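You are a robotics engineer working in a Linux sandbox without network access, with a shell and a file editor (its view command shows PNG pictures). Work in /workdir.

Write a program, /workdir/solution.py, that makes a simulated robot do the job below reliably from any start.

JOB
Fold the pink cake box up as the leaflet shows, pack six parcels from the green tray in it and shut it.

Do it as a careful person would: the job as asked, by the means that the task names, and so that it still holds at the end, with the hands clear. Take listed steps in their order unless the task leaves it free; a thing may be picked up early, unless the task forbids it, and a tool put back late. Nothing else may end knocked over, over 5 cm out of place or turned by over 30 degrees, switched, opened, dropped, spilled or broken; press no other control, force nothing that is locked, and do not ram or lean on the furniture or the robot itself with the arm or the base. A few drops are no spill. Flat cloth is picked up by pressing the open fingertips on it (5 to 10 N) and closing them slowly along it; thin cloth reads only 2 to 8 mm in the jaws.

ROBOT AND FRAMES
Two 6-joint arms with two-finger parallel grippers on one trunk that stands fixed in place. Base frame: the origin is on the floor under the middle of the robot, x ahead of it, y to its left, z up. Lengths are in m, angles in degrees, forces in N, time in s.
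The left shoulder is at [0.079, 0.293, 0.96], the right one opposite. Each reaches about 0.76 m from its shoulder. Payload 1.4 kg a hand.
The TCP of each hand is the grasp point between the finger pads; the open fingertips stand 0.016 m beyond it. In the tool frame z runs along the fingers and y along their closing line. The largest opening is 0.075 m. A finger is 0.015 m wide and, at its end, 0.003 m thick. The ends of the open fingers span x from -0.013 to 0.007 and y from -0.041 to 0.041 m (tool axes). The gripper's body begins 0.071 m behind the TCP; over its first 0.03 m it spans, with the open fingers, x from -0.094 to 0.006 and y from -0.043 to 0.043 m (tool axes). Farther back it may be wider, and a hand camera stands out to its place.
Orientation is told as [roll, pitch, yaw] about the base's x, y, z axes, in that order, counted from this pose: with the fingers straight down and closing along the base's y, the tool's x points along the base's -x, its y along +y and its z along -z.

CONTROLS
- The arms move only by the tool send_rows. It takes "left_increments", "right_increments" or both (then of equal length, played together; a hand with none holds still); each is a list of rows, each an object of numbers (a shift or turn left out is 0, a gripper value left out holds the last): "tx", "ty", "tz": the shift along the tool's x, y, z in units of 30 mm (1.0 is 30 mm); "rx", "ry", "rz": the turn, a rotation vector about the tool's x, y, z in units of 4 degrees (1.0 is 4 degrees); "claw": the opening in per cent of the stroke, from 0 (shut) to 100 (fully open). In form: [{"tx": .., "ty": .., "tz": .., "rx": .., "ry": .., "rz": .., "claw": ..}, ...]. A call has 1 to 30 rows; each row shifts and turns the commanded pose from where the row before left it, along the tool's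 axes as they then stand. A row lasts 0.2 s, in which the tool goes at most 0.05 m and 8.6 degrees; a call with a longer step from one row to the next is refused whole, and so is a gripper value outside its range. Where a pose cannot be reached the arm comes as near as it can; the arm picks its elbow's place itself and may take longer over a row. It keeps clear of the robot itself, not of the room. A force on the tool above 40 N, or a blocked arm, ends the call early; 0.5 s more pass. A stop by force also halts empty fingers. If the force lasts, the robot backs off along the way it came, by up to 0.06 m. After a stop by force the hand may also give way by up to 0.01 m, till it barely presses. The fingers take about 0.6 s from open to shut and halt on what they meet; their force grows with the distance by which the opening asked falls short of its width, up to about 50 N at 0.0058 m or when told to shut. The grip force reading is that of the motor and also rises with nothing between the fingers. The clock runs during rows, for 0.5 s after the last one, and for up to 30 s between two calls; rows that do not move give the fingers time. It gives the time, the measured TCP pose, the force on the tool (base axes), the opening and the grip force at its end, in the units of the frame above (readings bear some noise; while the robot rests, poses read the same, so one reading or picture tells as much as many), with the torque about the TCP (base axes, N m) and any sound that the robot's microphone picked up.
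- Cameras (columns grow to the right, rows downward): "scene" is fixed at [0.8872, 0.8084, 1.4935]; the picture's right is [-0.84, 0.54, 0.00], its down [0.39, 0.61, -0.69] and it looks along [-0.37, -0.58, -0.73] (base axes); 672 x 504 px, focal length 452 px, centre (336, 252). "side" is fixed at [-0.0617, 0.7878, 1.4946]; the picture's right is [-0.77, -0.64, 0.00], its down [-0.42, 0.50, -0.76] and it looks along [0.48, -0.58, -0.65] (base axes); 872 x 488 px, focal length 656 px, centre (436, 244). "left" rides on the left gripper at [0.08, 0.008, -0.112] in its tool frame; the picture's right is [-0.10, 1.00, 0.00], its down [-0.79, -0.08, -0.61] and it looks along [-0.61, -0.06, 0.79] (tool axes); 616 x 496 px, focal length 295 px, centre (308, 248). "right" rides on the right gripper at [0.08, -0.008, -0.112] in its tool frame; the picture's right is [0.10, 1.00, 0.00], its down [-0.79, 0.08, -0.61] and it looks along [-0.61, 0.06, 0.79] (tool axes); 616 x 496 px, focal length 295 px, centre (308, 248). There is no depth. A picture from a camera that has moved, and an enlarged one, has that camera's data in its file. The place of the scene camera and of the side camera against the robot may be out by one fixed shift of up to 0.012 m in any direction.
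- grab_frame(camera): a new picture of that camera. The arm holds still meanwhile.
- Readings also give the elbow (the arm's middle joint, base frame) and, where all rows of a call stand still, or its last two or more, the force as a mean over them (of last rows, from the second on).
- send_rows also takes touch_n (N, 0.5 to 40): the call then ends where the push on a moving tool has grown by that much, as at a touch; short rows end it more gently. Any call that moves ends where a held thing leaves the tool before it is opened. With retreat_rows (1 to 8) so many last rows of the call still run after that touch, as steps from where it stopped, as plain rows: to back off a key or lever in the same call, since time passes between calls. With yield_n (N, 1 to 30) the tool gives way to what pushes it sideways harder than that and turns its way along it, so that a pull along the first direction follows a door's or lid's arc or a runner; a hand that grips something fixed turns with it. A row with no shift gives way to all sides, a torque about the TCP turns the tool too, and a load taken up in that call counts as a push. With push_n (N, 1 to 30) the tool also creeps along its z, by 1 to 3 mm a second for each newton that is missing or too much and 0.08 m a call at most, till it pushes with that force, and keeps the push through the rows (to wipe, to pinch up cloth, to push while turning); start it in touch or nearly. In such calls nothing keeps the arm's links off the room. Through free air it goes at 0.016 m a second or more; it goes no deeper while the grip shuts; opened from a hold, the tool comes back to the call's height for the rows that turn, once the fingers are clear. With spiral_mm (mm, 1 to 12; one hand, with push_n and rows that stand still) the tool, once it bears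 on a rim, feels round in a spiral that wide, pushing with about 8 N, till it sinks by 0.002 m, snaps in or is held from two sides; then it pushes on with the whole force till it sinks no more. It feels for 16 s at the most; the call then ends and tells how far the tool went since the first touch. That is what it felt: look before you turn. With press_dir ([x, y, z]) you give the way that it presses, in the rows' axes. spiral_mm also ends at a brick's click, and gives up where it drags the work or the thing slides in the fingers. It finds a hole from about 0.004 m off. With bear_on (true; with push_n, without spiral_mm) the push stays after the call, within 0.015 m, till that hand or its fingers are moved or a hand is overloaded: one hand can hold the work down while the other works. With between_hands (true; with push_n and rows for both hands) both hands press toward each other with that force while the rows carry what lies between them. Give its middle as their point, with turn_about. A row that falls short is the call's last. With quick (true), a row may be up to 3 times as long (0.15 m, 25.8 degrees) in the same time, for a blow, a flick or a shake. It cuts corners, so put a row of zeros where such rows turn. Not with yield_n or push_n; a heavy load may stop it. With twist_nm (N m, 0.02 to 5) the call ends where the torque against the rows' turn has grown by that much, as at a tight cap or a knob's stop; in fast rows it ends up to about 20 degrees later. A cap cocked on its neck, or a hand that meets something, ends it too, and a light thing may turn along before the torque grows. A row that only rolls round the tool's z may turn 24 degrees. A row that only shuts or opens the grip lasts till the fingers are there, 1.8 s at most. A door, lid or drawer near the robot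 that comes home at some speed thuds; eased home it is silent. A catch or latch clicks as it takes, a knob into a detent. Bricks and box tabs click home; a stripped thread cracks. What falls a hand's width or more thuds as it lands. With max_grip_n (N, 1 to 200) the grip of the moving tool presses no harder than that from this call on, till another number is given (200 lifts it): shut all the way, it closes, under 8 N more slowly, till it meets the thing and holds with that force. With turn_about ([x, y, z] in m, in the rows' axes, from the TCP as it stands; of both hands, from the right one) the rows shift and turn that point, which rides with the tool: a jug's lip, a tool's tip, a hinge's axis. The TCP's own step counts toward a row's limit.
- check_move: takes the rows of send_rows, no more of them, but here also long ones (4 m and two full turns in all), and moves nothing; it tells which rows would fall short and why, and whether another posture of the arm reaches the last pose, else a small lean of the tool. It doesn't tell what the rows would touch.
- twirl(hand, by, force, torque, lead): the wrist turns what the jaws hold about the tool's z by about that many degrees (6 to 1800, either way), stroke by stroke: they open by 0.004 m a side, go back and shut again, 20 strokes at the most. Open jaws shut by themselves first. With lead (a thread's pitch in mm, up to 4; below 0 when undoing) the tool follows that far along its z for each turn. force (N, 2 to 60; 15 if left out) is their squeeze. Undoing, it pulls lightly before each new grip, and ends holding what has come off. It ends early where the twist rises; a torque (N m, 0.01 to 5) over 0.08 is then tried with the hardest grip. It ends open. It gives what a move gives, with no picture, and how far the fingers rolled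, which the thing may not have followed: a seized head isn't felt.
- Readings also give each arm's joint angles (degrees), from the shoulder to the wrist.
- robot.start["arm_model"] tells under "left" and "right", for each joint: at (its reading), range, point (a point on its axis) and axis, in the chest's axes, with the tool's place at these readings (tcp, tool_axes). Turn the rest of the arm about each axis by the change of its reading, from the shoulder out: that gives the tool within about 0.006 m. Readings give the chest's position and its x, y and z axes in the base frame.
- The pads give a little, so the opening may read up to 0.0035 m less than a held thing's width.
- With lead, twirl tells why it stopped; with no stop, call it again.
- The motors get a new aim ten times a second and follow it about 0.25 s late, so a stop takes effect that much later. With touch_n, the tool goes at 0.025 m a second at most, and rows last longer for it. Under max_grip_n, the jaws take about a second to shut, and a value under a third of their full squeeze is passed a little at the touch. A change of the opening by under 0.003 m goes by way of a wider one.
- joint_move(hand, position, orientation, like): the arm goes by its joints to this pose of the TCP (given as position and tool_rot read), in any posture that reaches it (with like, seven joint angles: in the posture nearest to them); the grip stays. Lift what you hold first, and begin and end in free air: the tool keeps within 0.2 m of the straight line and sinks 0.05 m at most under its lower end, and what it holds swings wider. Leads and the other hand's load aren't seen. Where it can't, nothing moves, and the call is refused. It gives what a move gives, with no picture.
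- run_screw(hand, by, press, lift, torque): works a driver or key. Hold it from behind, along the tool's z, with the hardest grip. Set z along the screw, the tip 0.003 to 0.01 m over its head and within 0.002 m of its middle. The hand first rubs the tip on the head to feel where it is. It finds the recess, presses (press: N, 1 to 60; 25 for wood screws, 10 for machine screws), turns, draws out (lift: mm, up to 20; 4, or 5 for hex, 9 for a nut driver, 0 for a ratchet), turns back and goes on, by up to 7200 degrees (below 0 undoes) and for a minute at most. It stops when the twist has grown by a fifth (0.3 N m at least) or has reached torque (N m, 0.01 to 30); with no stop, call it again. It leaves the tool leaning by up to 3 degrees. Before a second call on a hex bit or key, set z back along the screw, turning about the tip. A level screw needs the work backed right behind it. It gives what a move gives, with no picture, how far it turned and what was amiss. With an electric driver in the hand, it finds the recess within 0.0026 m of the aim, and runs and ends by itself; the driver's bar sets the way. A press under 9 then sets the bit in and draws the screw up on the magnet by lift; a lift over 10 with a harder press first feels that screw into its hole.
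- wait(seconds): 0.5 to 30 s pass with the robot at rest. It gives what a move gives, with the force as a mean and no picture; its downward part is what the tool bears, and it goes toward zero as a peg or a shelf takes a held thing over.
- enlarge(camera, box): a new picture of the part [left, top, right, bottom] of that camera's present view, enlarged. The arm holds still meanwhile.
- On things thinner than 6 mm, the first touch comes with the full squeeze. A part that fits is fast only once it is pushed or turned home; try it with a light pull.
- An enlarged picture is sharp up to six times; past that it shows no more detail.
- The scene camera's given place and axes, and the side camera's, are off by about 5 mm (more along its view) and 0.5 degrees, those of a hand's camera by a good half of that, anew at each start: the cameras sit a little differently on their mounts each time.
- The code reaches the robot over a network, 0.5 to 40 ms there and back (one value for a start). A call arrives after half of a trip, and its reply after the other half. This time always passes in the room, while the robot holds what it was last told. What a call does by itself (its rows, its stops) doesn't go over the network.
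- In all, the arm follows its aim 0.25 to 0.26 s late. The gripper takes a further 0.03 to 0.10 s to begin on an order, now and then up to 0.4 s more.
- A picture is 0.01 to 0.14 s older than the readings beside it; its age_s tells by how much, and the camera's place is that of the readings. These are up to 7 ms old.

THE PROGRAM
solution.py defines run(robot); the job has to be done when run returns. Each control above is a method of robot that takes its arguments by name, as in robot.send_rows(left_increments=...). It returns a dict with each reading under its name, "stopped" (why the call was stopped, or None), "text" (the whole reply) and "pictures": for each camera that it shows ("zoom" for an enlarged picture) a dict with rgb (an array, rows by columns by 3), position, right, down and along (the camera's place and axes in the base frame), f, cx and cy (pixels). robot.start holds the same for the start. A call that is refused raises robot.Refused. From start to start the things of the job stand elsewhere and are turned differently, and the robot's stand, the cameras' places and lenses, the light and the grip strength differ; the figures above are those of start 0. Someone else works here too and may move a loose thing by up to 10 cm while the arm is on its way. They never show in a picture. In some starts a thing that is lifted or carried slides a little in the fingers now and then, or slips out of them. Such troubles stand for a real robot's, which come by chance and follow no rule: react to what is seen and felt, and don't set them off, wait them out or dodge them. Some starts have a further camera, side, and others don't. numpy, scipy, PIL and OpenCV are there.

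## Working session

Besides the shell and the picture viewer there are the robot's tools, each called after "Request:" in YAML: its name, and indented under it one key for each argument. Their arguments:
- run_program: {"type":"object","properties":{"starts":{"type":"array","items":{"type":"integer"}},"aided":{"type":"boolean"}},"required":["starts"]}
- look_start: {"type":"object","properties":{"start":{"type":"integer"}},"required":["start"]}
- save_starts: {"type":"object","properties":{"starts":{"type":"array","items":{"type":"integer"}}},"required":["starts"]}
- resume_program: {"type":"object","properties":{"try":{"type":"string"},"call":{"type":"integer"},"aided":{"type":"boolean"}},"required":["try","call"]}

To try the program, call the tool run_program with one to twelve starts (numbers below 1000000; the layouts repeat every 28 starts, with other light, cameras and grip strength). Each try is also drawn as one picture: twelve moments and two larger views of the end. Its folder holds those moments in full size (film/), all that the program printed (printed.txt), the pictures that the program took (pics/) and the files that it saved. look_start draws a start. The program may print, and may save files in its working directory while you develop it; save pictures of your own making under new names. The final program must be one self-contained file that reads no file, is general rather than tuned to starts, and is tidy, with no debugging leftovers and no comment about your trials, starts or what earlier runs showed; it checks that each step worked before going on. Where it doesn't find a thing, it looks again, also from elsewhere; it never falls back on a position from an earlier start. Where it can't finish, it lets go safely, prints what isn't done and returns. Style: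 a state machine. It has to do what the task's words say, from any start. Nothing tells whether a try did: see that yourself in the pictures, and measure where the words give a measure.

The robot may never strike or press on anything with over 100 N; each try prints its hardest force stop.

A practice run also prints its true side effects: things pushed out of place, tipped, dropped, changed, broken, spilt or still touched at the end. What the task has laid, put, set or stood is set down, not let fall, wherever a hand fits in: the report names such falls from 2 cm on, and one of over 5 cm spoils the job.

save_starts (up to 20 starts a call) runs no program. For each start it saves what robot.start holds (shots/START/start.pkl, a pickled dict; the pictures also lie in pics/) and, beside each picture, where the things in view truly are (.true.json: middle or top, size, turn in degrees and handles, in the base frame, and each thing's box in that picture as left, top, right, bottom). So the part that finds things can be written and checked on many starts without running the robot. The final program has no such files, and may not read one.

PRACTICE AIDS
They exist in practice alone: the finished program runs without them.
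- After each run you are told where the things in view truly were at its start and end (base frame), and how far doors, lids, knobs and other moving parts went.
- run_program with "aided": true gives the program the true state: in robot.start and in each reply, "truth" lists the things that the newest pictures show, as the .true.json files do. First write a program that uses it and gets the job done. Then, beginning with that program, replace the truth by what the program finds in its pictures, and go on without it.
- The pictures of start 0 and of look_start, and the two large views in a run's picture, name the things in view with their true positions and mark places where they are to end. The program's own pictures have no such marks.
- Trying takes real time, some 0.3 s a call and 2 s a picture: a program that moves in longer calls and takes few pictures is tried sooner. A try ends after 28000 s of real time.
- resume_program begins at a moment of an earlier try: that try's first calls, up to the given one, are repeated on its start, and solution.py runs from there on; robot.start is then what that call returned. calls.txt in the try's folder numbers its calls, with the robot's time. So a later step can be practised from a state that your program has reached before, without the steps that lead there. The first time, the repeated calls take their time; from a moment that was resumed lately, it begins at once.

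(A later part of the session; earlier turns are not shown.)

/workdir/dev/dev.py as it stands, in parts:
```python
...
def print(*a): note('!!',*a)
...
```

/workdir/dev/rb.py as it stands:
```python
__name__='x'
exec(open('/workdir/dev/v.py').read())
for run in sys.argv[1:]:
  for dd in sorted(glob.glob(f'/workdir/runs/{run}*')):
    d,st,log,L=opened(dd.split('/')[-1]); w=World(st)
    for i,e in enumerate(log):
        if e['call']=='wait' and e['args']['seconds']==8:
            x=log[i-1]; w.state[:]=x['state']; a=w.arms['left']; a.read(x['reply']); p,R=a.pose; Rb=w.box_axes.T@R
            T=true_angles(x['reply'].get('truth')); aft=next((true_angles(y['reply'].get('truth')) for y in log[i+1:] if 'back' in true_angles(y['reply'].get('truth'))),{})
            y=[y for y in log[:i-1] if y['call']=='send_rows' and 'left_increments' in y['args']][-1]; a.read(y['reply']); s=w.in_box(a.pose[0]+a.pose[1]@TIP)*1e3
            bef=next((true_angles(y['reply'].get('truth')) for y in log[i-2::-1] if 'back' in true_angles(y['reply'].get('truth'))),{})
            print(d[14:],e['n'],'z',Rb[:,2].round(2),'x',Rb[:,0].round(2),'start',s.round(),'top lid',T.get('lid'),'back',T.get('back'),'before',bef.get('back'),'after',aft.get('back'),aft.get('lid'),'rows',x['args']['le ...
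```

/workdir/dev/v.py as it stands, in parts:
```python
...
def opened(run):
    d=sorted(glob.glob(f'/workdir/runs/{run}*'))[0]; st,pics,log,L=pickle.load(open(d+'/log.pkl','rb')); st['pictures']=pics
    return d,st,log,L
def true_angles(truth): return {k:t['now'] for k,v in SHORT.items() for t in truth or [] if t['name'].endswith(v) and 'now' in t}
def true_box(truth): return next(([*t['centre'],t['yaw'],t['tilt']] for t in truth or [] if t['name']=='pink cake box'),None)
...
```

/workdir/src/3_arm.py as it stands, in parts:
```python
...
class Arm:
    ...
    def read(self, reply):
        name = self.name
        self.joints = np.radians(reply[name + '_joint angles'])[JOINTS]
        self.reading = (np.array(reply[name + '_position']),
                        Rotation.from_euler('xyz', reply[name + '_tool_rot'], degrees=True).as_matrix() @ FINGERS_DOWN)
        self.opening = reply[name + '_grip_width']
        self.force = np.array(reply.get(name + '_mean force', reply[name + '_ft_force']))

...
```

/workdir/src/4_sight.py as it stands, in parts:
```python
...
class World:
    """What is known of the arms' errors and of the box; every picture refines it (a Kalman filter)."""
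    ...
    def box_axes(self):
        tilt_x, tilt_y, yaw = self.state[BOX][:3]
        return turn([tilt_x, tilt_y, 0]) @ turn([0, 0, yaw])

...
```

```bash
cd /workdir && cat > dev/tk.py <<'EOF'
__name__='x'
import sys
exec(open('/workdir/dev/v.py').read())
for dd in [f[:-8] for g in sys.argv[1:] for f in sorted(glob.glob(f'/workdir/runs/{g}*/log.pkl'))]:
    d,st,log,L=opened(dd.split('/')[-1]); w=World(st); line=None
    for i,e in enumerate(log):
        names=[x[0] for x in e['where']]
        if e['call']!='send_rows': continue
        T=true_angles(e['reply'].get('truth')); w.state[:]=e['state']
        if 'both' in names or ('tuck_in' in names and 'left_increments' in e['args'] and not {'travel','settle','confirm'}&set(names)) or 'press_lid' in names:
            a=w.arms['left']; a.read(e['reply']); p,R=a.pose; Rb=w.box_axes.T@R
            if line is None: line='%s %d lean %s x %s\n   '%(d[14:],e['n'],np.degrees(np.arcsin(Rb[:2,2])).round(),Rb[:,0].round(1))
            line+='%s%s/%s/%s'%('B' if 'both' in names else 'P' if 'press_lid' in names else '',*['%.0f'%T[k] if k in T else '-' for k in('back','lid','tuck')])+'(%.0f) '%a.force[2]
        elif line and 'shut_lid' not in names: print(line); line=None
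    if line: print(line)
EOF
timeout 500 python3 dev/tk.py 072 073 074
```

```text
073_start31 773 lean [ 21. -16.] x [-0.6  0.7 -0.4]
   -/13/92(1) -/51/92(3) 90/60/92(4) B90/60/92(4) B90/61/92(2) B90/62/104(5) B90/62/113(5) B90/68/116(6) B90/75/122(4) B90/80/124(8) P90/91/-(4) P90/92/-(4) P-/59/92(-1) 
073_start31 805 lean [  9. -33.] x [-0.6 -0.7  0.4]
   P53/66/92(14) P53/66/92(15) P54/58/92(-1) 
073_start32 818 lean [ 22. -16.] x [-0.5  0.7 -0.4]
   -/12/66(0) -/52/65(4) 90/62/65(4) B90/62/66(3) B90/63/81(2) B89/65/100(4) B88/67/104(4) B87/73/108(6) B87/79/108(7) B87/86/104(6) P88/94/-(5) P88/94/-(9) P88/95/85(-1) 
073_start33 813 lean [ 21. -15.] x [-0.6  0.7 -0.4]
   -/13/69(1) -/52/68(3) 90/60/68(4) B90/60/68(3) B90/62/80(3) B89/63/99(5) B88/65/105(5) B87/72/108(6) B86/79/107(8) B87/85/102(6) P88/93/-(4) P88/94/-(6) P88/94/86(-1) 
073_start38 788 lean [ 20. -15.] x [-0.6  0.7 -0.4]
   -/12/87(-0) -/50/86(3) 90/59/86(4) B90/59/86(4) B90/61/86(3) B90/61/103(4) B90/61/110(3) B90/67/115(6) B90/74/121(6) B90/80/123(9) P90/91/-(3) P90/92/-(3) P87/90/89(-2) 
073_start43 1063 lean [ 22. -16.] x [-0.8  0.5 -0.5]
   -/11/77(1) -/50/77(4) 90/59/77(3) B90/59/77(4) B90/61/83(3) B90/61/101(4) B90/62/108(4) B90/68/111(6) B90/75/115(5) B89/81/116(8) P90/91/-(4) P90/92/-(3) P90/92/88(-0) 
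073_start49 1273 lean [ 19. -16.] x [-0.6  0.7 -0.4]
   -/13/66(1) -/41/-(14) 91/41/66(22) B91/41/66(20) B91/41/66(21) B91/41/66(19) B91/41/66(19) B91/41/66(26) B91/41/66(23) B91/41/66(27) P91/41/-(19) P-/28/65(-1) 
073_start49 1303 lean [ 16. -15.] x [-0.4  0.8 -0.4]
   -/30/65(0) -/41/65(20) 91/42/65(24) B91/42/65(25) B91/42/65(25) B91/42/65(26) B91/42/65(25) B91/42/65(33) B91/42/65(35) B91/42/-(15) P90/34/-(-1) P-/29/65(-1) 
073_start49 1333 lean [ 26. -25.] x [-0.9 -0.1 -0.4]
   -/31/65(1) -/42/65(33) 91/42/65(26) B-/42/65(24) B-/42/65(27) B-/42/65(28) B-/42/65(26) B91/42/65(32) B91/42/65(35) B91/41/65(9) P91/41/65(10) P-/29/65(-1) 
073_start53 788 lean [ 22. -16.] x [-0.8  0.5 -0.5]
   -/12/66(0) -/55/65(3) 90/64/65(4) B90/64/65(4) B90/66/69(2) B87/71/84(3) B85/73/92(4) B86/77/96(4) B86/83/97(6) B87/87/91(6) P88/94/-(5) P88/94/-(10) P-/95/85(-2) 
074_start56 833 lean [ 29. -19.] x [-0.9 -0.1 -0.5]
   -/13/68(0) -/56/68(3) 90/65/68(3) B90/65/68(2) B90/66/68(3) B88/70/78(3) B86/73/81(4) B86/78/83(4) B86/80/83(18) B86/80/83(30) P89/79/68(2) P-/56/57(-1) 
074_start56 872 lean [ 19. -19.] x [-0.9 -0.  -0.3]
   -/58/59(2) -/62/59(8) 84/70/59(3) B84/70/59(3) B85/71/63(2) B85/72/84(2) B85/72/100(4) B86/76/100(4) B86/81/101(6) B87/85/91(7) P87/93/87(3) P88/94/86(4) P88/95/85(-1) 
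074_start57 737 lean [ 29. -19.] x [-0.9 -0.1 -0.5]
   -/12/65(0) -/54/65(3) 90/63/65(4) B90/63/65(3) B90/65/71(3) B88/67/87(5) B86/69/92(6) B86/76/94(5) B86/80/96(4) B87/85/91(8) P88/93/-(5) P88/94/-(4) P88/94/86(-2) 
074_start58 778 lean [ 24. -19.] x [-0.9 -0.1 -0.4]
   -/12/68(0) -/54/68(3) 90/63/68(4) B90/64/68(3) B90/65/68(3) B88/68/84(2) B85/71/88(5) B86/77/92(5) B86/82/95(5) B87/86/91(7) P88/94/-(4) P88/94/-(10) P88/95/85(-2) 
074_start62 808 lean [ 29. -19.] x [-0.9 -0.1 -0.5]
   -/13/66(-0) -/56/66(3) 90/64/66(3) B90/65/66(4) B90/66/68(3) B86/72/84(4) B85/73/93(4) B86/78/94(6) B86/83/94(6) B87/88/90(6) P88/94/-(9) P89/93/-(11) P88/94/86(-2) 
074_start62 834 lean [  9. -19.] x [-1.  -0.  -0.2]
   P88/94/-(1) P88/94/-(4) P88/94/-(-1) 
074_start63 712 lean [ 29. -19.] x [-0.9 -0.1 -0.5]
   -/14/65(2) -/57/65(3) 90/66/65(3) B90/66/65(3) B90/67/65(2) B86/72/76(3) B85/74/80(3) B86/79/80(3) B86/80/80(22) B86/80/80(13) P91/88/5(27) P91/88/4(28) P-/58/23(-2) 
074_start63 745 lean [ 22. -10.] x [-0.9  0.2 -0.4]
   63/61/-(23) 64/61/-(16) -/-/24(1) 
074_start63 760 lean [ 29. -15.] x [-0.8  0.1 -0.5]
   -/62/-(16) 63/61/-(14) -/-/24(1) 
074_start63 775 lean [ 28. -12.] x [-0.9 -0.  -0.5]
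   63/61/-(17) 64/60/-(11) -/-/27(1) 
074_start65 806 lean [ 24. -19.] x [-0.9 -0.1 -0.4]
   -/12/68(-0) -/55/68(3) 90/64/68(4) B90/64/68(3) B90/66/70(3) B86/71/84(3) B85/73/90(3) B86/77/93(5) B86/82/94(6) B87/87/90(6) P88/94/-(5) P88/94/-(10) P88/94/86(-2) 
074_start67 751 lean [ 24. -20.] x [-0.9 -0.1 -0.4]
   -/12/68(0) -/53/68(3) 90/62/68(4) B90/62/68(3) B90/63/76(3) B89/65/94(4) B88/66/101(6) B87/73/101(6) B86/79/102(6) B87/84/97(8) P87/92/-(3) P88/93/-(4) P88/94/86(-0) 
074_start68 731 lean [ 23. -20.] x [-0.9  0.1 -0.5]
   -/12/65(0) -/55/65(3) 90/63/65(3) B90/63/65(3) B90/64/71(3) B88/68/86(3) B86/70/90(2) B85/75/95(4) B86/80/96(3) B87/85/91(7) P88/93/-(4) P88/94/-(5) P88/94/85(-1) 
074_start68 757 lean [  9. -19.] x [-1.  -0.  -0.2]
   P88/94/-(2) P88/94/-(1) P88/94/-(-1) 
074_start77 815 lean [ 29. -19.] x [-0.8  0.1 -0.5]
   -/33/68(0) -/56/68(2) 90/65/68(4) B90/65/68(3) B90/67/69(3) B86/72/85(4) B85/73/92(4) B86/78/98(5) B86/83/100(4) B87/87/91(7) P88/95/-(8) P90/93/-(12) P88/94/86(-2) 
074_start82 831 lean [ 24. -19.] x [-0.9 -0.1 -0.4]
   -/12/66(1) -/56/66(3) 90/64/66(4) B90/64/66(4) B90/66/66(2) B86/72/77(2) B85/73/83(3) B86/78/84(4) B86/80/83(20) B86/80/83(30) P91/87/22(17) P90/88/13(18) P-/58/26(-1) 
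074_start82 862 lean [ 23. -11.] x [-0.9 -0.  -0.4]
   63/61/-(17) 64/60/-(10) -/-/38(2) 
```

```bash
cd /workdir && python3 dev/v.py 074_start63 708 724 bac,lid,tuc | sed -E "s/\[\{[^]]*\]//g" | cut -c1-220; python3 dev/v.py 074_start82 826 843 bac,lid,tuc | cut -c1-220;  python3 dev/v.py 074_start67 746 763 bac,lid,tuc | cut -c1-220; python3 dev/v.py 073_start33 808 825 bac,lid,tuc | cut -c1-220; grep -n "^TIP\|def lowest_tip" -A6 src/3_arm.py src/1_basics.py src/7_folds.py | head -40
```

```text
710 tuck_in r6 [1 -90 32] F[-3 -3 3] w0.0/36 box[-0 3 -1 1] tuc=65 
711 settle r2 [0 -93 30] F[-0 0 1] w0.0/36 box[-0 3 -1 1] lid=-0 tuc=65 
712 tuck_in l17 [-0 60 185] F[4 3 2] w0.0/38 box[-0 6 -1 1] lid=14 tuc=65 
713 tuck_in l9 [-1 23 99] F[-0 0 3] w0.0/38 box[-0 6 -1 1] lid=57 tuc=65 
714 tuck_in r5 [3 -114 134] F[0 -0 -1] w0.0/36 box[-0 6 -1 1] bac=90 lid=57 tuc=65 
715 tuck_in l3 [-1 26 84] F[-0 1 3] w0.0/39 box[-0 7 -1 1] bac=90 lid=66 tuc=65 
716 both l5 [-1 26 84] F[-0 -0 3] w0.0/39 r5 [-2 -88 109] F[-1 -2 2] w0.0/36 box[-0 7 -1 1] bac=90 lid=66 tuc=65 
717 both l3 [-1 25 81] F[-2 0 2] w0.0/38 r3 [-1 -81 99] F[-2 -3 1] w0.0/36 box[-0 7 -1 1] bac=90 lid=67 tuc=65 
718 both l3 [-2 28 80] F[-0 1 3] w0.0/39 r3 [-1 -68 97] F[0 -4 2] w0.0/35 box[-0 7 -1 1] bac=86 lid=72 tuc=76 
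719 both l2 [-3 28 80] F[2 2 3] w0.0/39 r2 [-1 -66 96] F[-2 -7 3] w0.0/35 box[-0 7 -1 1] bac=85 lid=74 tuc=80 
720 both l3 [-5 25 73] F[-0 2 3] w0.0/39 r3 [-1 -69 80] F[-0 -3 1] w0.0/35 box[-1 9 -1 1] bac=86 lid=79 tuc=80 
721 both l3 [-6 24 70] F[-8 7 22] w0.0/38 r3 [-1 -67 75] F[0 -16 14] w0.0/36 box[-1 9 -1 1] bac=86 lid=80 tuc=80 
722 both l4 [-2 25 71] F[-5 5 13] w0.4/2 r4 [-0 -68 77] F[0 -2 1] w0.0/36 box[-0 10 -1 1] bac=86 lid=80 tuc=80 row 4 
723 tuck_in r4 [3 -143 89] F[3 2 -1] w0.0/35 box[-0 10 -1 1] bac=88 lid=81 tuc=66 
724 press_lid l5 [-5 21 54] F[-8 6 27] w0.0/0 box[-0 10 -1 1] bac=91 lid=88 tuc=5 
826 travel l12 [-1 286 168] F[-2 -2 1] w0.0/43 box[6 -2 -0 -1] bac=41 lid=0 tuc=66 
827 travel r18 [2 -117 58] F[-2 -1 1] w0.0/43 box[6 -2 -0 -1] lid=0 tuc=66 
830 tuck_in r6 [-0 -91 32] F[-3 -4 4] w0.0/43 box[8 -2 -0 -1] tuc=66 
831 tuck_in l17 [-2 61 183] F[3 3 1] w0.0/42 box[8 2 -0 -1] lid=12 tuc=66 
832 tuck_in l9 [-2 25 98] F[-0 0 3] w0.0/42 box[8 2 -0 -1] lid=56 tuc=66 
833 tuck_in r5 [4 -111 134] F[1 1 -1] w0.0/43 box[8 2 -0 -1] bac=90 lid=56 tuc=66 
834 tuck_in l3 [-2 27 84] F[-1 0 4] w0.0/43 box[8 2 -0 -1] bac=90 lid=64 tuc=66 
835 both l5 [-2 27 83] F[-1 -0 4] w0.0/43 r5 [-1 -85 110] F[-1 -2 2] w0.0/44 box[8 2 -0 -1] bac=90 lid=64 tuc=66 
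836 both l3 [-2 27 81] F[-2 -1 1] w0.0/43 r3 [-0 -78 101] F[-2 -4 1] w0.0/43 box[8 2 -0 -1] bac=90 lid=66 tuc=66 
837 both l3 [-2 28 79] F[-3 1 2] w0.0/43 r3 [-1 -68 96] F[-2 -6 2] w0.0/44 box[8 2 -0 -1] bac=86 lid=72 tuc=77 
838 both l2 [-3 30 79] F[1 2 3] w0.0/43 r2 [-0 -64 96] F[-3 -8 2] w0.0/44 box[8 3 -0 -1] bac=85 lid=73 tuc=83 
839 both l3 [-4 27 72] F[-1 2 4] w0.0/42 r3 [0 -67 80] F[-0 -1 2] w0.0/43 box[8 5 -0 0] bac=86 lid=78 tuc=84 
840 both l3 [-5 26 69] F[-4 7 20] w0.0/43 r3 [-0 -66 74] F[-0 -13 12] w0.0/44 box[8 6 -0 0] bac=86 lid=80 tuc=83 
841 both l4 [-6 25 65] F[-7 11 30] w0.0/42 r4 [0 -67 74] F[-0 -13 13] w0.0/44 box[8 6 -0 0] bac=86 lid=80 tuc=83 
842 tuck_in r4 [5 -142 90] F[3 2 -1] w0.0/43 box[8 6 -0 0] bac=90 lid=84 tuc=53 
843 press_lid l5 [-5 20 55] F[-3 5 17] w0.0/43 box[8 6 -0 0] bac=91 lid=87 tuc=22 
746 travel l23 [-2 280 173] F[3 5 1] w0.0/41 box[14 -1 -1 0] bac=41 lid=3 tuc=68 
747 travel r18 [1 -118 58] F[-3 -3 2] w0.0/42 box[14 -1 -1 0] lid=3 tuc=68 
750 tuck_in r6 [0 -93 32] F[-2 -3 1] w0.0/42 box[15 -2 -1 1] lid=3 tuc=68 
751 tuck_in l16 [-1 58 187] F[3 2 0] w0.0/42 box[15 -1 -1 1] lid=12 tuc=68 
752 tuck_in l9 [0 24 102] F[-0 0 3] w0.0/42 box[15 -1 -1 1] lid=53 tuc=68 
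753 tuck_in r5 [3 -112 135] F[-0 1 -2] w0.0/42 box[15 -1 -1 1] bac=90 lid=53 tuc=68 
754 tuck_in l3 [-1 25 86] F[0 -0 3] w0.0/42 box[15 -1 -1 1] bac=90 lid=62 tuc=68 
755 both l5 [-1 25 86] F[-1 -0 3] w0.0/42 r5 [-2 -87 110] F[-0 -1 2] w0.0/42 box[15 -1 -1 1] bac=90 lid=62 tuc=68 
756 both l3 [-1 24 85] F[2 -0 3] w0.0/41 r3 [-2 -81 99] F[-2 -5 1] w0.0/42 box[15 -1 -1 1] bac=90 lid=63 tuc=76 
757 both l3 [-1 25 84] F[-3 -0 4] w0.0/41 r3 [-2 -71 94] F[-3 -5 -0] w0.0/43 box[15 -1 -1 1] bac=89 lid=65 tuc=94 
758 both l2 [-1 26 84] F[-3 1 5] w0.0/42 r2 [-1 -66 95] F[-3 -8 -1] w0.0/43 box[15 -1 -1 1] bac=88 lid=66 tuc=101 
759 both l3 [-1 23 78] F[-1 2 6] w0.0/41 r3 [-1 -69 80] F[0 -1 1] w0.0/42 box[15 -1 -1 1] bac=87 lid=73 tuc=101 
760 both l3 [-1 21 71] F[-0 2 6] w0.0/42 r3 [-1 -70 63] F[-0 -2 1] w0.0/42 box[15 -1 -1 1] bac=86 lid=79 tuc=102 
761 both l4 [-1 19 65] F[-1 3 8] w0.0/41 r4 [-1 -73 59] F[0 -2 -0] w0.0/43 box[15 -1 -1 1] bac=87 lid=84 tuc=97 
762 tuck_in r4 [6 -143 87] F[3 1 -1] w0.0/42 box[15 -1 -1 1] bac=87 lid=85 tuc=91 
763 press_lid l5 [-1 19 55] F[-1 1 3] w0.0/42 box[15 -1 -1 1] bac=87 lid=92 
808 travel r18 [-0 -116 59] F[-3 -3 2] w0.0/43 box[7 1 -0 -0] lid=4 tuc=68 
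811 tuck_in r6 [-3 -93 30] F[-3 -4 1] w0.0/43 box[11 2 -0 -0] lid=4 tuc=68 
812 settle r2 [-0 -92 33] F[-2 -3 1] w0.0/43 box[11 2 -0 -0] tuc=68 
813 tuck_in l16 [-0 59 185] F[3 2 1] w0.0/44 box[14 0 -0 -3] lid=13 tuc=69 
814 tuck_in l9 [1 27 99] F[0 -0 3] w0.0/43 box[15 2 -0 -3] lid=52 tuc=68 
815 tuck_in r5 [2 -108 137] F[-0 0 -1] w0.0/43 box[15 2 -0 -3] bac=90 lid=52 tuc=68 
816 tuck_in l3 [1 28 85] F[-0 -1 4] w0.0/44 box[15 2 -0 -3] bac=90 lid=60 tuc=68 
817 both l5 [1 28 85] F[-0 -0 3] w0.0/43 r5 [-3 -85 110] F[0 -0 1] w0.0/44 box[15 2 -0 -3] bac=90 lid=60 tuc=68 
818 both l3 [0 28 83] F[2 0 3] w0.0/43 r3 [-3 -79 99] F[-3 -5 1] w0.0/43 box[15 2 -0 -3] bac=90 lid=62 tuc=80 
819 both l3 [-0 27 82] F[-0 2 5] w0.0/43 r3 [-2 -69 96] F[-4 -7 0] w0.0/43 box[15 2 -0 -3] bac=89 lid=63 tuc=99 
820 both l2 [-0 27 82] F[2 2 5] w0.0/43 r2 [-2 -67 94] F[-1 -5 1] w0.0/43 box[15 2 -0 -3] bac=88 lid=65 tuc=105 
821 both l3 [-0 26 76] F[-2 2 6] w0.0/43 r3 [-2 -68 79] F[1 -3 1] w0.0/43 box[15 2 -0 -3] bac=87 lid=72 tuc=108 
822 both l3 [-0 24 69] F[-1 2 7] w0.0/43 r3 [-1 -71 62] F[0 -2 1] w0.0/43 box[15 2 -0 -3] bac=86 lid=79 tuc=107 
823 both l4 [0 22 62] F[1 3 6] w0.0/43 r4 [-1 -74 59] F[-0 -3 -0] w0.0/43 box[15 3 -0 -3] bac=87 lid=85 tuc=102 
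824 tuck_in r4 [2 -145 89] F[2 3 -1] w0.0/43 box[15 3 -0 -3] bac=87 lid=86 tuc=91 
825 press_lid l5 [-1 21 52] F[-0 1 4] w0.0/43 box[15 3 -0 -3] bac=88 lid=93 
src/7_folds.py:165:def lowest_tip(tool):
src/7_folds.py-166-    """The corner of the shut fingertips that comes down first."""
src/7_folds.py-167-    return mm(*(np.clip(-tool[2, :2] * 12, -1, 1) * [5.5, 2.5]), 16)
src/7_folds.py-168-
src/7_folds.py-169-
src/7_folds.py-170-def plan_pin(world, hand, spots, other):
src/7_folds.py-171-    """The pose in which the shut fingers best hold the card down at one of these spots of the box."""
```

```bash
cd /workdir && cat src/6_motion.py
```

```text
# ---------------------------------------------------------------- moving
FELL_SHORT = 'the arm did not follow'
PARKED = {name: (np.array([0.28, side * 0.42, TABLE + 0.21]), about(UP, side * 25) @ FINGERS_DOWN)
          for name, side in (('left', 1), ('right', -1))}


def between(start, end, share):
    (p0, r0), (p1, r1) = start, end
    return p0 + share * (p1 - p0), r0 @ turn(share * turn_vector(r0.T @ r1))


def pose_gap(start, end):
    return np.linalg.norm(end[0] - start[0]), np.degrees(np.linalg.norm(turn_vector(start[1].T @ end[1])))


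def lies_apart(one, other, distance, degrees):
    return np.linalg.norm(one[:2] - other[:2]) > distance or abs(wrapped(one[2] - other[2])) > degrees


def carried_along(pose, start, end):
    """Where a pose goes when the box goes from one lie to another."""
    change = about(UP, end[2] - start[2])
    return np.r_[end[:2], 0] + change @ (pose[0] - np.r_[start[:2], 0]), change @ pose[1]


def held(values, k):
    return values[min(k, len(values) - 1)]


def raised(pose, height):
    return pose[0] + height * UP, pose[1]


class Mover:
    """Takes true poses of the hands and turns them into rows."""

    def __init__(self, robot, world):
        self.robot, self.world, self.arms = robot, world, world.arms
        self.aims = {name: arm.joints.copy() for name, arm in self.arms.items()}
        self.trims = {name: np.zeros(3) for name in self.arms}
        self.reply, self.adrift, self.pins, self.clicks = robot.start, set(), {}, 0

    def call(self, control, **arguments):
        reply = getattr(self.robot, control)(**arguments)
        self.clicks += str(reply.get('heard')).count('click')
        if 'left_position' in reply:
            self.reply = reply
            for arm in self.arms.values():
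                arm.read(reply)
        return reply

    def rest(self, seconds=0.5):
        self.call('wait', seconds=seconds)

    def view(self, camera):
        return View(self.world, camera, self.call('grab_frame', camera=camera)['pictures'][camera])

    def close_view(self, middle, half_width=0.24):
        """The scene camera's picture of the surroundings of a point, enlarged."""
        whole = View(self.world, 'scene', self.robot.start['pictures']['scene'])
        size = np.array(whole.hidden.shape[::-1], float)
        half = min(whole.f * half_width / whole.depth(middle), size[0] / 2) * size / size[0]
        centre = np.clip(whole.project(middle), half, size - half)
        reply = self.call('enlarge', camera='scene', box=[float(v) for v in (*(centre - half), *(centre + half))])
        return View(self.world, 'scene', reply['pictures']['zoom'])

    def glance(self, name, distance=0.02):
        """Bring the box's place and its loose creases up to date by what a hand sees from where it is."""
        self.rest()
        return self.world.study(self.view(name), distance)

    def look(self, name, distance=0.02):
        """The same where much depends on it, with the scene camera's second opinion."""
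        if not self.glance(name, distance):
            raise Trouble('the box is not where it was')
        self.second_opinion()

    def second_opinion(self):
        if self.world.loose:
            self.world.study(self.close_view(self.world.outline(carried_by(sum(self.world.loose, ()))).mean(0)), 0)

    def confirm(self, name, *poses):
        """Make sure that the box still lies about where it did, and suit poses that were planned for it."""
        lie = self.world.box_lie
        if not self.glance(name) or lies_apart(lie, self.world.box_lie, 0.014, 5):
            raise Trouble('the box has moved')
        return [carried_along(pose, lie, self.world.box_lie) for pose in poses]

    def peer(self, name, eye, targets, unlike=(), opening=None):
        """A picture of the targets, by a hand's camera from about this point."""
        self.travel(name, plan_look(self.world, name, eye, targets, unlike), opening)
        self.rest()
        return self.view(name)

    def park(self, name, opening=None):
        if pose_gap(self.aim(name), PARKED[name])[0] > 0.02:
            self.travel(name, PARKED[name], opening)

    def withdraw(self):
        """Park the right hand, and the left one first if that may be in its way."""
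        if self.way_to('right', PARKED['right'], 0)[0] > 1e-4:
            self.park('left')
        self.park('right')

    def let_go(self, name, keep_grip=False):
        """Ease any press, open the jaws somewhat and lift the hand clear."""
        arm = self.arms[name]
        self.pins.pop(name, None)
        if arm.pose[0][2] < TABLE + 0.09:
            self.play({name: [arm.joints] * 4}, None if keep_grip else {name: arm.opening + 0.016})
            self.play({name: self.way_up(name, self.aims[name], 0.13)})

    def squeeze(self, name):
        return self.reply[name + '_finger_force']

    def aim(self, name):
        """The true pose that the hand was last sent to."""
        return self.arms[name].true_chain(self.aims[name])[:2]

    def resume_from_reading(self, name):
        arm = self.arms[name]
        arm.command, self.aims[name], self.trims[name] = arm.reading, arm.joints.copy(), np.zeros(3)

    def realign(self, name):
        """After a stop, the commanded pose is not known well; a move by the joints sets it afresh."""
        self.resume_from_reading(name)
        command, reply = self.arms[name].command, self.reply
        try:
            self.call('joint_move', hand=name, position=reply[name + '_position'],
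                      orientation=reply[name + '_tool_rot'], like=reply[name + '_joint angles'])
        except self.robot.Refused:
            self.adrift.add(name)
            return
        self.arms[name].command = command
        self.adrift.discard(name)

    def along_lines(self, name, poses, speed=0.1, seed=None):
        """Joint angles for each row of a way along straight lines through the poses."""
        arm, joints = self.arms[name], self.aims[name] if seed is None else seed
        way, start = [], arm.true_chain(joints)[:2]
        for end in poses:
            distance, degrees = pose_gap(start, end)
            count = max(1, int(np.ceil(max(distance / (0.2 * speed), degrees / min(7., 100 * speed)) - 0.05)))
            for share in np.arange(1, count + 1) / count:
                last, joints = joints, arm.solve(*between(start, end, share), joints)
                if joints is None or np.abs(joints - last).max() > 0.6:
                    raise Trouble(f'the {name} hand cannot reach {np.round(end[0], 3)}')
                way.append(joints)
            start = end
        return way

    def along_joints(self, name, start, end):
        chain, way = self.arms[name].chain, [start]
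        for share in np.linspace(0, 1, 121)[1:]:
            joints = start + share * (end - start)
            distance, degrees = pose_gap(chain(way[-1])[:2], chain(joints)[:2])
            if distance > 0.036 or degrees > 6 or share == 1:
                way.append(joints)
        return way[1:]

    def rows_to(self, name, joints, claw):
        """The row that takes the commanded pose to these joint angles."""
        arm, self.aims[name] = self.arms[name], joints
        (p0, r0), (p1, r1) = arm.command, arm.chain(joints)[:2]
        distance, degrees = pose_gap((p0, r0), (p1 + self.trims[name], r1))
        p1, r1 = arm.command = between((p0, r0), (p1 + self.trims[name], r1), 1 / max(1, distance / 0.049, degrees / 8.5))
        values = np.r_[(p1 - p0) @ r0 / 0.03, np.degrees(turn_vector(r0.T @ r1)) / 4]
        row = dict(zip(('tx', 'ty', 'tz', 'rx', 'ry', 'rz'), map(float, values)))
        if claw is not None:
            row['claw'] = float(np.clip(100 * claw / STROKE, 0, 100))
        return row

    def play(self, ways, claws=None, carrying=False, insist=False, **options):
        """Send the hands along their ways of joint angles together. Returns why they were stopped, if so.

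        Card that gives way between the jaws is reported as a lost load; unless a load is carried, the rows go on.
        If insisted on, they also go on after a stop by force, which a fingertip that skids under its press brings about.
        """
        claws = {name: np.atleast_1d(claw) for name, claw in (claws or {}).items()}
        steps = [{name: (held(way, k), held(claws.get(name, [None]), k)) for name, way in ways.items()}
                 for k in range(max(map(len, ways.values())))]
        stops = 0
        while steps:
            rows = {name + '_increments': [self.rows_to(name, *step[name]) for step in steps[:30]] for name in steps[0]}
            reply = self.call('send_rows', **rows, **options)
            if stopped := reply['stopped']:
                stops, row = stops + 1, re.search(r'row (\d+)', stopped)
                standing = {name: (aim, None) for name, aim in self.aims.items()}
                self.adrift = set(self.arms)
                for name in self.arms:
                    self.resume_from_reading(name)
                if not row or stops > 3 or not ('left the tool' in stopped and not carrying or 'force' in stopped and insist):
                    return stopped
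                steps = [{**standing, **step} for step in steps[min(int(row[1]), len(steps)) - 1:]]
                steps = [{name: (self.aims[name] + share * (joints - self.aims[name]), None) for name, (joints, _) in steps[0].items()}
                         for share in (0.35, 0.7, 1)] + steps
                continue
            for name in steps[0]:
                distance, degrees = pose_gap(self.arms[name].command, self.arms[name].reading)
                if 'out of reach' in reply['text'] or distance > 0.13 or degrees > 40:
                    self.realign(name)
                    return FELL_SHORT
            steps = steps[30:]
        return None

    def line(self, name, poses, speed=0.1, opening=None, **options):
        claws = None if opening is None else {name: opening}
        return self.play({name: self.along_lines(name, poses, speed)}, claws, **options)

    def grip(self, name, opening, **options):
        return self.play({name: [self.aims[name]]}, {name: opening}, **options)

    def way_through(self, name, poses, pushes=None):
        """A row for each pose; a push is a force and the point of the tool that is to give it."""
        arm, joints, way = self.arms[name], self.aims[name], []
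        for k, pose in enumerate(poses):
            joints = arm.solve(*pose, joints)
            if joints is None:
                raise Trouble(f'the {name} hand cannot reach {np.round(pose[0], 3)}')
            way.append(arm.pushing(joints, *held(pushes, k)) if pushes else joints)
        return way

    def follow(self, name, poses, openings=None, pushes=None, **options):
        claws = None if openings is None else {name: openings}
        return self.play({name: self.way_through(name, poses, pushes)}, claws, **options)

    def way_to(self, name, pose, opening):
        """The cost and the rows of a way up, over by the joints and down, at the least height that keeps well clear of everything."""
        arm, goal = self.arms[name], self.arms[name].solve(*pose)
        if goal is None:
            raise Trouble(f'the {name} hand cannot reach {np.round(pose[0], 3)}')
        best = np.inf, None
        for height in (0, 0.08, 0.12, 0.17, 0.23, 0.3):
            up, down = self.way_up(name, self.aims[name], height), self.way_up(name, goal, height)
            way = up + self.along_joints(name, up[-1], down[-1]) + down[-2::-1]
            tcps, tools = map(np.array, zip(*(arm.true_chain(joints)[:2] for joints in way)))
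            room = self.world.room_for(name, tcps, tools, max(opening, arm.opening))
            gone = np.r_[0, np.cumsum(np.linalg.norm(np.diff(tcps, axis=0), axis=1) + 0.03 * np.abs(np.diff(way, axis=0)).max(1))]
            wanted = np.minimum(np.minimum(room[0] + 0.2 * gone, room[-1] + 0.2 * (gone[-1] - gone)), 0.02)
            lack = np.square(np.maximum(wanted - room, 0)).sum()
            if lack + 1e-4 * height < best[0]:
                best = lack + 1e-4 * height, way[1:]
            if lack < 1e-5:
                break
        return best

    def way_up(self, name, joints, height):
        arm, way = self.arms[name], [joints]
        tcp, tool = arm.true_chain(joints)[:2]
        rise = TABLE + height - tcp[2]
        for lift in np.linspace(0, rise, int(np.ceil(max(rise, 0) / 0.025)) + 1)[1:]:
            higher = arm.solve(tcp + lift * UP, tool, way[-1], np.array([3, 3, 20, 3, 3, 3]))
            way.append(way[-1] + [0, -0.06, 0, 0, 0, 0] if higher is None else higher)
        return way

    def travel(self, name, pose, opening=None):
        for _ in range(2):
            if name in self.adrift:
                self.realign(name)
            _, way = self.way_to(name, pose, self.arms[name].opening if opening is None else opening)
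            if opening is None:
                stopped = self.play({name: way + way[-1:]}, carrying=True)
            else:
                stopped = self.play({name: way + way[-1:]}, {name: opening}, max_grip_n=200)
            if stopped != FELL_SHORT:
                break
        if stopped:
            raise Trouble(f'the {name} hand was stopped on its way ({stopped})')

    def settle(self, name, pose, within=0.0008, tries=4):
        """Make up for friction and sag till the free hand truly stands at the pose."""
        arm = self.arms[name]
        for _ in range(tries):
            miss = pose[0] - arm.pose[0]
            if np.linalg.norm(miss) < within:
                break
            self.trims[name] = self.trims[name] + 0.8 * np.clip(self.aim(name)[0] - arm.pose[0], -0.01, 0.01)
            self.line(name, [pose, pose])
        return np.linalg.norm(pose[0] - arm.pose[0])


TIP = mm(0, 0, 16)


def stances(lean=(0, 0), spread=(0, 12, 24, 36), headings=range(-180, 180, 20)):
    """Ways to hold a hand, each with its departure from the wanted lean (degrees toward x and y)."""
    for size in spread:
        for direction in range(0, 360, 45 if size else 360):
            x, y = np.add(lean, size * ray(direction))
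            for heading in headings:
                yield size, turn(np.radians([y, -x, 0])) @ about(UP, heading) @ FINGERS_DOWN


def handiest(world, hand, motions, opening, room=0.012, **scene):
    """Of these motions (cost, TCPs, tool axes and whatever else), the one that suits the arm best, or None."""
    arm, motions = world.arms[hand], list(motions)
    costs, tcps, tools = (np.array(column) for column in list(zip(*motions))[:3])
    joints, slack = arm.reach(tcps, tools)
    slack = np.where(np.abs(np.diff(joints, axis=1, prepend=joints[:, :1])).max((1, 2)) < 1.5, slack.min(1), -1)
    worths = np.minimum(slack, 22) - costs - 1.5 * np.abs(joints[:, 0] - arm.joints).max(1)
    order = np.array([k for k in np.argsort(-worths) if slack[k] > 4], int)
    best, chosen = -np.inf, None
    for batch in np.array_split(order, len(order) // 40 + 1):
        if not len(batch) or worths[batch[0]] <= best:
            break
        spares = world.room_for(hand, np.vstack(tcps[batch]), np.vstack(tools[batch]), opening, rough=True, **scene)
        for k, spare in zip(batch, spares.reshape(len(batch), -1).min(1)):
            if spare > 0 and worths[k] - 1500 * max(room - spare, 0) > best:
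                spare = world.room_for(hand, tcps[k], tools[k], opening, **scene).min()
                if spare > 0 and (worth := worths[k] - 1500 * max(room - spare, 0)) > best:
                    best, chosen = worth, motions[k]
    return chosen


def plan_look(world, hand, eye, targets, unlike):
    """The handiest pose from which a hand's camera sees the targets past its fingers, unlike the given tool axes."""
    arm, motions = world.arms[hand], []
    homeward = unit((arm.points[0] - eye) * [1, 1, 0])
    for lean, tool in stances(spread=(0, 15, 30, 45)):
        novelty = min((min(pose_gap((eye, tool), (eye, other))[1], 60) for other in unlike), default=0)
        for shift in (-0.04, 0, 0.04, 0.09, 0.15):
            place = eye + shift * homeward
            seen = (targets - place) @ (tool @ arm.camera[1])
            across, down = np.abs(seen[:, 0]) / np.maximum(seen[:, 2], 0.01), seen[:, 1] / np.maximum(seen[:, 2], 0.01)
            share = np.mean((across < 1) & (down > -0.8) & (down < np.minimum(0.02 + 1.1 * across, 0.58)))
            motions.append((0.12 * lean + 150 * abs(shift) - 60 * share - 0.3 * novelty, [place - tool @ arm.camera[0]], [tool]))
    motion = handiest(world, hand, motions, STROKE, 0.03)
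    if motion is None:
        raise Trouble(f'the {hand} hand finds no place to look from')
    return motion[1][0], motion[2][0]
```

```bash
cd /workdir && cat > /tmp/t5.py <<'EOF'
__name__='x'
import sys
exec(open('/workdir/dev/v.py').read())
for dd in [f[:-8] for g in sys.argv[1:] for f in sorted(glob.glob(f'/workdir/runs/{g}*/log.pkl'))]:
    d,st,log,L=opened(dd.split('/')[-1]); w=World(st); line=None; B0=None; Bl=None
    for i,e in enumerate(log):
        names=[x[0] for x in e['where']]
        if e['call']!='send_rows': continue
        B=true_box(e['reply'].get('truth')); w.state[:]=e['state']
        if B is None: continue
        if 'tuck_in' in names and not {'travel','confirm'}&set(names):
            if line is None: line='%s %d: '%(d[14:],e['n']); B0=Bl
            line+='%s%.0f '%('B' if 'both' in names else 's' if 'settle' in names else '',1e3*(np.array(B[:3])-B0[:3])@w.box_axes[:,1])
        elif line: print(line); line=None
        Bl=np.array(B)
EOF
timeout 500 python3 /tmp/t5.py 072 073 074
```

```text
073_start31 771: 0 s0 -5 -5 -5 -4 B-4 B-4 B-4 B-4 B-4 B-4 B-4 -5 
073_start32 817: 0 -5 -3 -3 -3 B-3 B-3 B-3 B-3 B-3 B-3 B-3 -3 
073_start33 811: 0 s0 -6 -4 -4 -4 B-4 B-4 B-4 B-4 B-4 B-4 B-3 -3 
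073_start38 786: 0 s0 -6 -6 -6 -6 B-6 B-6 B-6 B-6 B-6 B-6 B-6 -6 
073_start43 1062: 0 -4 -3 -3 -3 B-3 B-3 B-3 B-3 B-3 B-3 B-3 -3 
073_start49 1272: 0 -7 -7 -7 -8 B-8 B-8 B-8 B-8 B-9 B-26 B-27 -27 
073_start49 1301: 0 s0 -2 -2 -3 -3 B-3 B-3 B-4 B-4 B-4 B-4 B-5 -4 
073_start49 1331: 0 s0 0 -8 -11 -15 B-16 B-16 B-16 B-16 B-19 B-24 B-28 -28 
073_start53 786: 0 s0 -3 -2 -2 -2 B-2 B-2 B-2 B-2 B-2 B-1 B-1 -1 
074_start56 831: 0 s0 -1 -1 -1 -1 B-1 B-1 B-1 B-1 B-0 B1 B1 -4 
074_start56 870: 0 s0 -3 -3 -3 -3 B-3 B-3 B-3 B-2 B1 B2 B2 2 
074_start57 736: 0 0 -1 -1 -1 B-1 B-1 B-1 B-1 B-1 B-1 B0 0 
074_start58 777: 0 0 0 0 0 B0 B0 B0 B0 B0 B0 B0 0 
074_start62 807: 0 0 0 0 0 B0 B0 B0 B0 B1 B2 B2 2 
074_start63 710: 0 s0 -1 -1 -1 0 B0 B0 B0 B0 B2 B2 B3 3 
074_start63 743: 0 s0 -8 -8 -5 
074_start63 759: 0 -10 -10 -7 
074_start65 805: 0 0 -1 -1 -1 B-1 B-1 B-1 B0 B0 B1 B1 1 
074_start67 750: 0 -3 -3 -3 -3 B-3 B-3 B-3 B-3 B-3 B-3 B-3 -3 
074_start68 730: 0 0 -1 -1 -1 B-1 B-1 B-1 B-1 B-1 B0 B1 1 
074_start77 814: 0 -3 -3 -3 -2 B-2 B-2 B-2 B-2 B-2 B-2 B-2 -2 
074_start82 830: 0 0 0 0 0 B0 B0 B0 B1 B3 B4 B4 4 
```

```bash
cd /workdir && cat dev/ed.py && grep -n "def move_box" -A14 src/4_sight.py && grep -n "move_box" src/*.py && grep -n "self.force\|def pushing" -A3 src/3_arm.py | head -40
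```

```text
def sub(f,a,b,n=1):
    f='/workdir/'+f; s=open(f).read(); assert s.count(a)>=1,(f,a); assert n==0 or s.count(a)==1,('many',f,a); open(f,'w').write(s.replace(a,b))
def cut(f,a,b,new):
    f='/workdir/'+f; s=open(f).read(); i=s.index(a); j=s.index(b,i) if b else len(s); open(f,'w').write(s[:i]+new+s[j:])
def add(f,new): open('/workdir/'+f,'a').write(new)
S,F,M,FO,L,P,J,A='src/4_sight.py','src/5_finding.py','src/6_motion.py','src/7_folds.py','src/8_lid.py','src/9_parcels.py','src/9z_job.py','src/3_arm.py'
199:    def move_box(self, pivot, shift, degrees):
200-        place = pivot + about(UP, degrees) @ (self.box_place - pivot) + shift
201-        self.box_lie = *place[:2], self.box_lie[2] + degrees
202-
203-    def outline(self, panels=tuple(PANELS)):
204-        """The corners of these panels in the room."""
205-        return np.vstack([PANELS[name][3] @ fold[:, :2].T + shift for name, (fold, shift) in self.frames().items() if name in panels])
206-
207-    def in_room(self, points):
208-        return self.box_place + np.asarray(points) @ self.box_axes.T
209-
210-    def in_box(self, points):
211-        return (np.asarray(points) - self.box_place) @ self.box_axes
212-
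213-    def frames(self, angles=None):
src/4_sight.py:199:    def move_box(self, pivot, shift, degrees):
src/4_sight.py:342:        self.move_box(middle, *best[1:])
src/7_folds.py:472:    world.move_box(section.origin, ((tcp + tool @ mm(0, 0, 6) - section.origin) @ section.out + 0.0033) * section.out,
src/7_folds.py:547:    world.move_box(start, 0.85 * (arm.pose[0] - start) * [1, 1, 0], 0)
src/7_folds.py:575:    world.move_box(start[0], (end[0] - start[0]) * [1, 1, 0], np.degrees(angle_about(UP, start[1][:, 1], end[1][:, 1])))
src/8_lid.py:197:    world.move_box(world.box_place, -0.004 * world.box_axes[:, 1], 0)
97:        self.force = np.array(reply.get(name + '_mean force', reply[name + '_ft_force']))
98-
99-    def chain(self, joints, errors=None):
100-        """TCP, tool axes, and for each joint its point, its axis and the axes of the link ahead of it."""
--
179:    def pushing(self, joints, force, point):
180-        """Joint aims with which the soft arm, standing at these angles, pushes so at a point of the tool."""
181-        tcp, tool, points, axes, _ = self.true_chain(joints)
182-        aims = joints + (MOTOR_GIVE + USUAL_SAG) * (cross(axes, tcp + tool @ point - points) @ force)
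```

```bash
cd /workdir && for r in 64 79; do grep -n "STATE back" -A14 runs/074_start$r/log.txt | cut -c1-260; done; python3 dev/v.py 074_start64 508 521 bac,lid,tuc,nw | cut -c1-200; python3 dev/v.py 074_start79 620 634 bac,lid,tuc,nw | cut -c1-200; timeout 200 python3 dev/rb.py 074
```

```text
122:490 STATE back t=809 [448 249 -20] nea=90 nw=68 fw=94 nbe=88 fbe=89 tuc=62
123-495   see r pin 0.42,0.44/134  d [-1  4  0] e [3 5 0]
124-498   see l lift_lid 0.86/160  d [ 2 -3  0] e [5 2 0]
125-509   see l lift_lid 0.69,0.72/212  d [1 4 0] e [3 3 0] bac=17 lid=-2
126-510   see s lift_lid 0.00/10  d [0 0 0] e [3 3 0] bac=17 lid=-2
127-520   see l find_box 0.87/259  d [ 2 -2 -2] e [3 4 1] bac=44 lid=0(9) nw=103(68)
128-521   see s find_box 0.85/465  d [ 0 -1  0] e [3 2 1] bac=37 lid=9(9) nw=103(68)
129-521 STATE count t=882 [453 251 -22] nea=90 nw=68 fw=94 rim=84 nbe=89 fbe=89 lid=9 tuc=67
130-541 STATE take t=928 [453 251 -22] nea=90 nw=68 bac=36 nfe=90 nbe=89 lid=9 tuc=67
131-549 STATE put t=939 [453 251 -22] nea=90 nw=68 bac=36 nfe=90 nbe=89 lid=9 tuc=67
132-552   see r put_parcel 0.68,0.72/127  d [ 2 -1  0] e [6 2 1] nw=103(68)
133-557 STATE take t=950 [456 251 -22] nea=90 far=89 nw=68 rim=84 inn=95 fro=89 nfe=90 ffe=90
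134-566 STATE put t=968 [456 251 -22] nea=90 far=89 rim=84 inn=95 fro=89 nfe=90 ffe=90 fbe=89
135-569   see l put_parcel 0.77,0.77/137  d [-1 -1  0] e [5 1 1]
136-575 STATE take t=978 [455 250 -22] far=89 fw=94 rim=84 inn=95 bac=36 ffe=90 nbe=89 fbe=89
144:603 STATE back t=996 [443 239 -15] far=89 nw=95 fw=94 nbe=88 fbe=88 tuc=63
145-608   see r pin 0.80,0.77/137  d [0 0 0] e [1 3 0]
146-611   see l lift_lid 0.82,0.86/194  d [ 1 -1  0] e [1 2 0]
147-622   see l lift_lid 0.84,0.83/238  d [1 4 0] e [0 4 1] bac=15 lid=4
148-623   see s lift_lid 0.85/222  d [0 0 0] e [0 4 1] bac=15 lid=4
149-633   see l find_box 0.78,0.86/222  d [ 1 -3 -1] e [-1  3  0] bac=36(41) lid=8(3)
150-634   see s find_box 0.93/321  d [0 0 0] e [0 3 0] bac=40(41) lid=4(3)
151-634 STATE count t=1070 [447 239 -17] nea=90 nw=95 fw=94 bac=41 nbe=89 fbe=89 lid=3 tuc=68
152-638 STATE take t=1081 [447 239 -17] nea=90 nw=95 bac=41 ffe=90 nbe=89 lid=3 tuc=68
153-646 STATE put t=1093 [447 239 -17] nea=90 nw=95 rim=85 ffe=90 nbe=89 lid=3 tuc=68
154-649   see r put_parcel 0.68,0.62/80  d [ 4  0 -1] e [4 3 0]
155-653 STATE take t=1102 [451 239 -17] nea=90 far=89 nw=95 rim=85 inn=94 fro=89 nfe=90 ffe=90
156-663 STATE put t=1121 [451 239 -17] nea=90 far=89 rim=85 inn=94 fro=89 nfe=90 ffe=90 fbe=89
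157-666   see l put_parcel 0.75,0.74/137  d [-4  1  1] e [0 3 0]
158-670 STATE take t=1130 [447 239 -17] far=89 fw=94 rim=85 inn=94 bac=41 ffe=90 nbe=89 fbe=89
511 travel l6 [0 338 68] F[-4 -6 0] w0.0/39 box[-2 -4 -1 0] tuc=67 
512 raise_bac l23 [-3 57 184] F[3 3 1] w0.0/38 box[1 -6 -1 -3] lid=25 tuc=67 
513 raise_bac l [-2 57 185] F[2 3 0] w0.0/38 box[1 -6 -1 -3] lid=24 tuc=67 
514 raise_bac l15 [4 294 169] F[-2 -4 -1] w0.0/39 box[1 -6 -1 -3] tuc=67 
515 unpin r5 [-8 -21 47] F[1 1 -1] w0.0/39 box[1 -6 -1 -3] tuc=67 
516 travel r30 [89 -680 199] F[3 -0 1] w0.0/40 box[1 -6 -1 -3] nw=68 bac=36 lid=9 tuc=67 
517 travel r2 [71 -690 200] F[3 -0 1] w0.0/39 box[1 -6 -1 -3] nw=68 bac=36 lid=9 tuc=67 
518 travel l17 [2 40 244] F[5 -1 0] w0.0/39 box[1 -6 -1 -3] nw=68 lid=9 tuc=67 
620 lift_lid l7 [-69 304 151|-68 281 153] F[1 0 -2] w24.0/0 box[1 0 -1 -1] tuc=68 
624 travel l5 [2 338 76] F[-4 -6 0] w0.0/38 box[1 -3 -1 -1] tuc=68 
625 raise_bac l22 [-1 57 182] F[4 3 -1] w0.0/39 box[3 -5 -1 -2] lid=12 tuc=68 
626 raise_bac l [-1 57 182] F[2 3 0] w0.0/39 box[3 -5 -1 -2] lid=12 tuc=68 
627 raise_bac l15 [6 297 164] F[-2 -4 -0] w0.0/38 box[3 -5 -1 -2] tuc=68 
628 unpin r5 [-4 -23 43] F[1 1 -2] w0.0/39 box[3 -5 -1 -2] tuc=68 
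629 travel r30 [34 -673 190] F[2 -1 1] w0.0/40 box[3 -5 -1 -2] nw=95 bac=41 lid=3 tuc=68 
630 travel r2 [17 -682 192] F[3 -1 1] w0.0/39 box[3 -5 -1 -2] nw=95 bac=41 lid=3 tuc=68 
631 travel l24 [-13 60 231] F[2 2 0] w0.0/38 box[3 -5 -1 -2] nw=95 bac=41 lid=3 tuc=68 
074_start56 584 z [ 0.54 -0.44 -0.71] x [-0.79  0.03 -0.62] start [  3. 341.  71.] top lid 12.1 back None before -0.0 after 41.0 0.0 rows 22
074_start57 475 z [ 0.54 -0.45 -0.71] x [-0.79  0.03 -0.62] start [ -0. 339.  73.] top lid 11.8 back None before -0.0 after 41.0 0.0 rows 22
074_start58 530 z [ 0.48 -0.45 -0.75] x [-0.83  0.04 -0.55] start [  0. 338.  70.] top lid 12.0 back None before -0.0 after 41.3 0.1 rows 23
074_start62 518 z [ 0.54 -0.45 -0.71] x [-0.79  0.03 -0.62] start [ -1. 340.  67.] top lid 12.5 back None before -0.0 after 41.3 0.1 rows 23
074_start63 519 z [ 0.55 -0.45 -0.71] x [-0.78  0.03 -0.62] start [  0. 337.  72.] top lid 11.9 back None before -0.0 after 40.9 0.0 rows 22
074_start64 513 z [ 0.63 -0.2  -0.75] x [-0.62  0.44 -0.64] start [  0. 338.  67.] top lid 25.4 back None before -0.1 after 36.5 9.4 rows 23
074_start65 545 z [ 0.54 -0.5  -0.68] x [-0.78  0.01 -0.62] start [ -1. 338.  68.] top lid 12.8 back None before -0.0 after 41.1 0.0 rows 23
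074_start67 476 z [ 0.47 -0.45 -0.76] x [-0.83  0.04 -0.55] start [ -1. 335.  75.] top lid 13.2 back None before -0.0 after 41.4 3.0 rows 22
074_start68 473 z [ 0.4  -0.39 -0.83] x [-0.88  0.08 -0.47] start [ -2. 339.  69.] top lid 11.0 back None before -0.0 after 40.9 0.0 rows 23
074_start77 536 z [ 0.6  -0.5  -0.62] x [-0.73 -0.02 -0.69] start [ -0. 337.  72.] top lid 13.0 back None before -0.0 after 41.5 2.7 rows 22
074_start79 626 z [ 0.56 -0.26 -0.79] x [-0.74  0.26 -0.61] start [  2. 338.  74.] top lid 12.4 back None before -0.0 after 41.1 2.6 rows 22
074_start82 591 z [ 0.53 -0.5  -0.68] x [-0.79  0.   -0.62] start [  1. 341.  64.] top lid 11.4 back None before -0.0 after 41.2 0.1 rows 23
```

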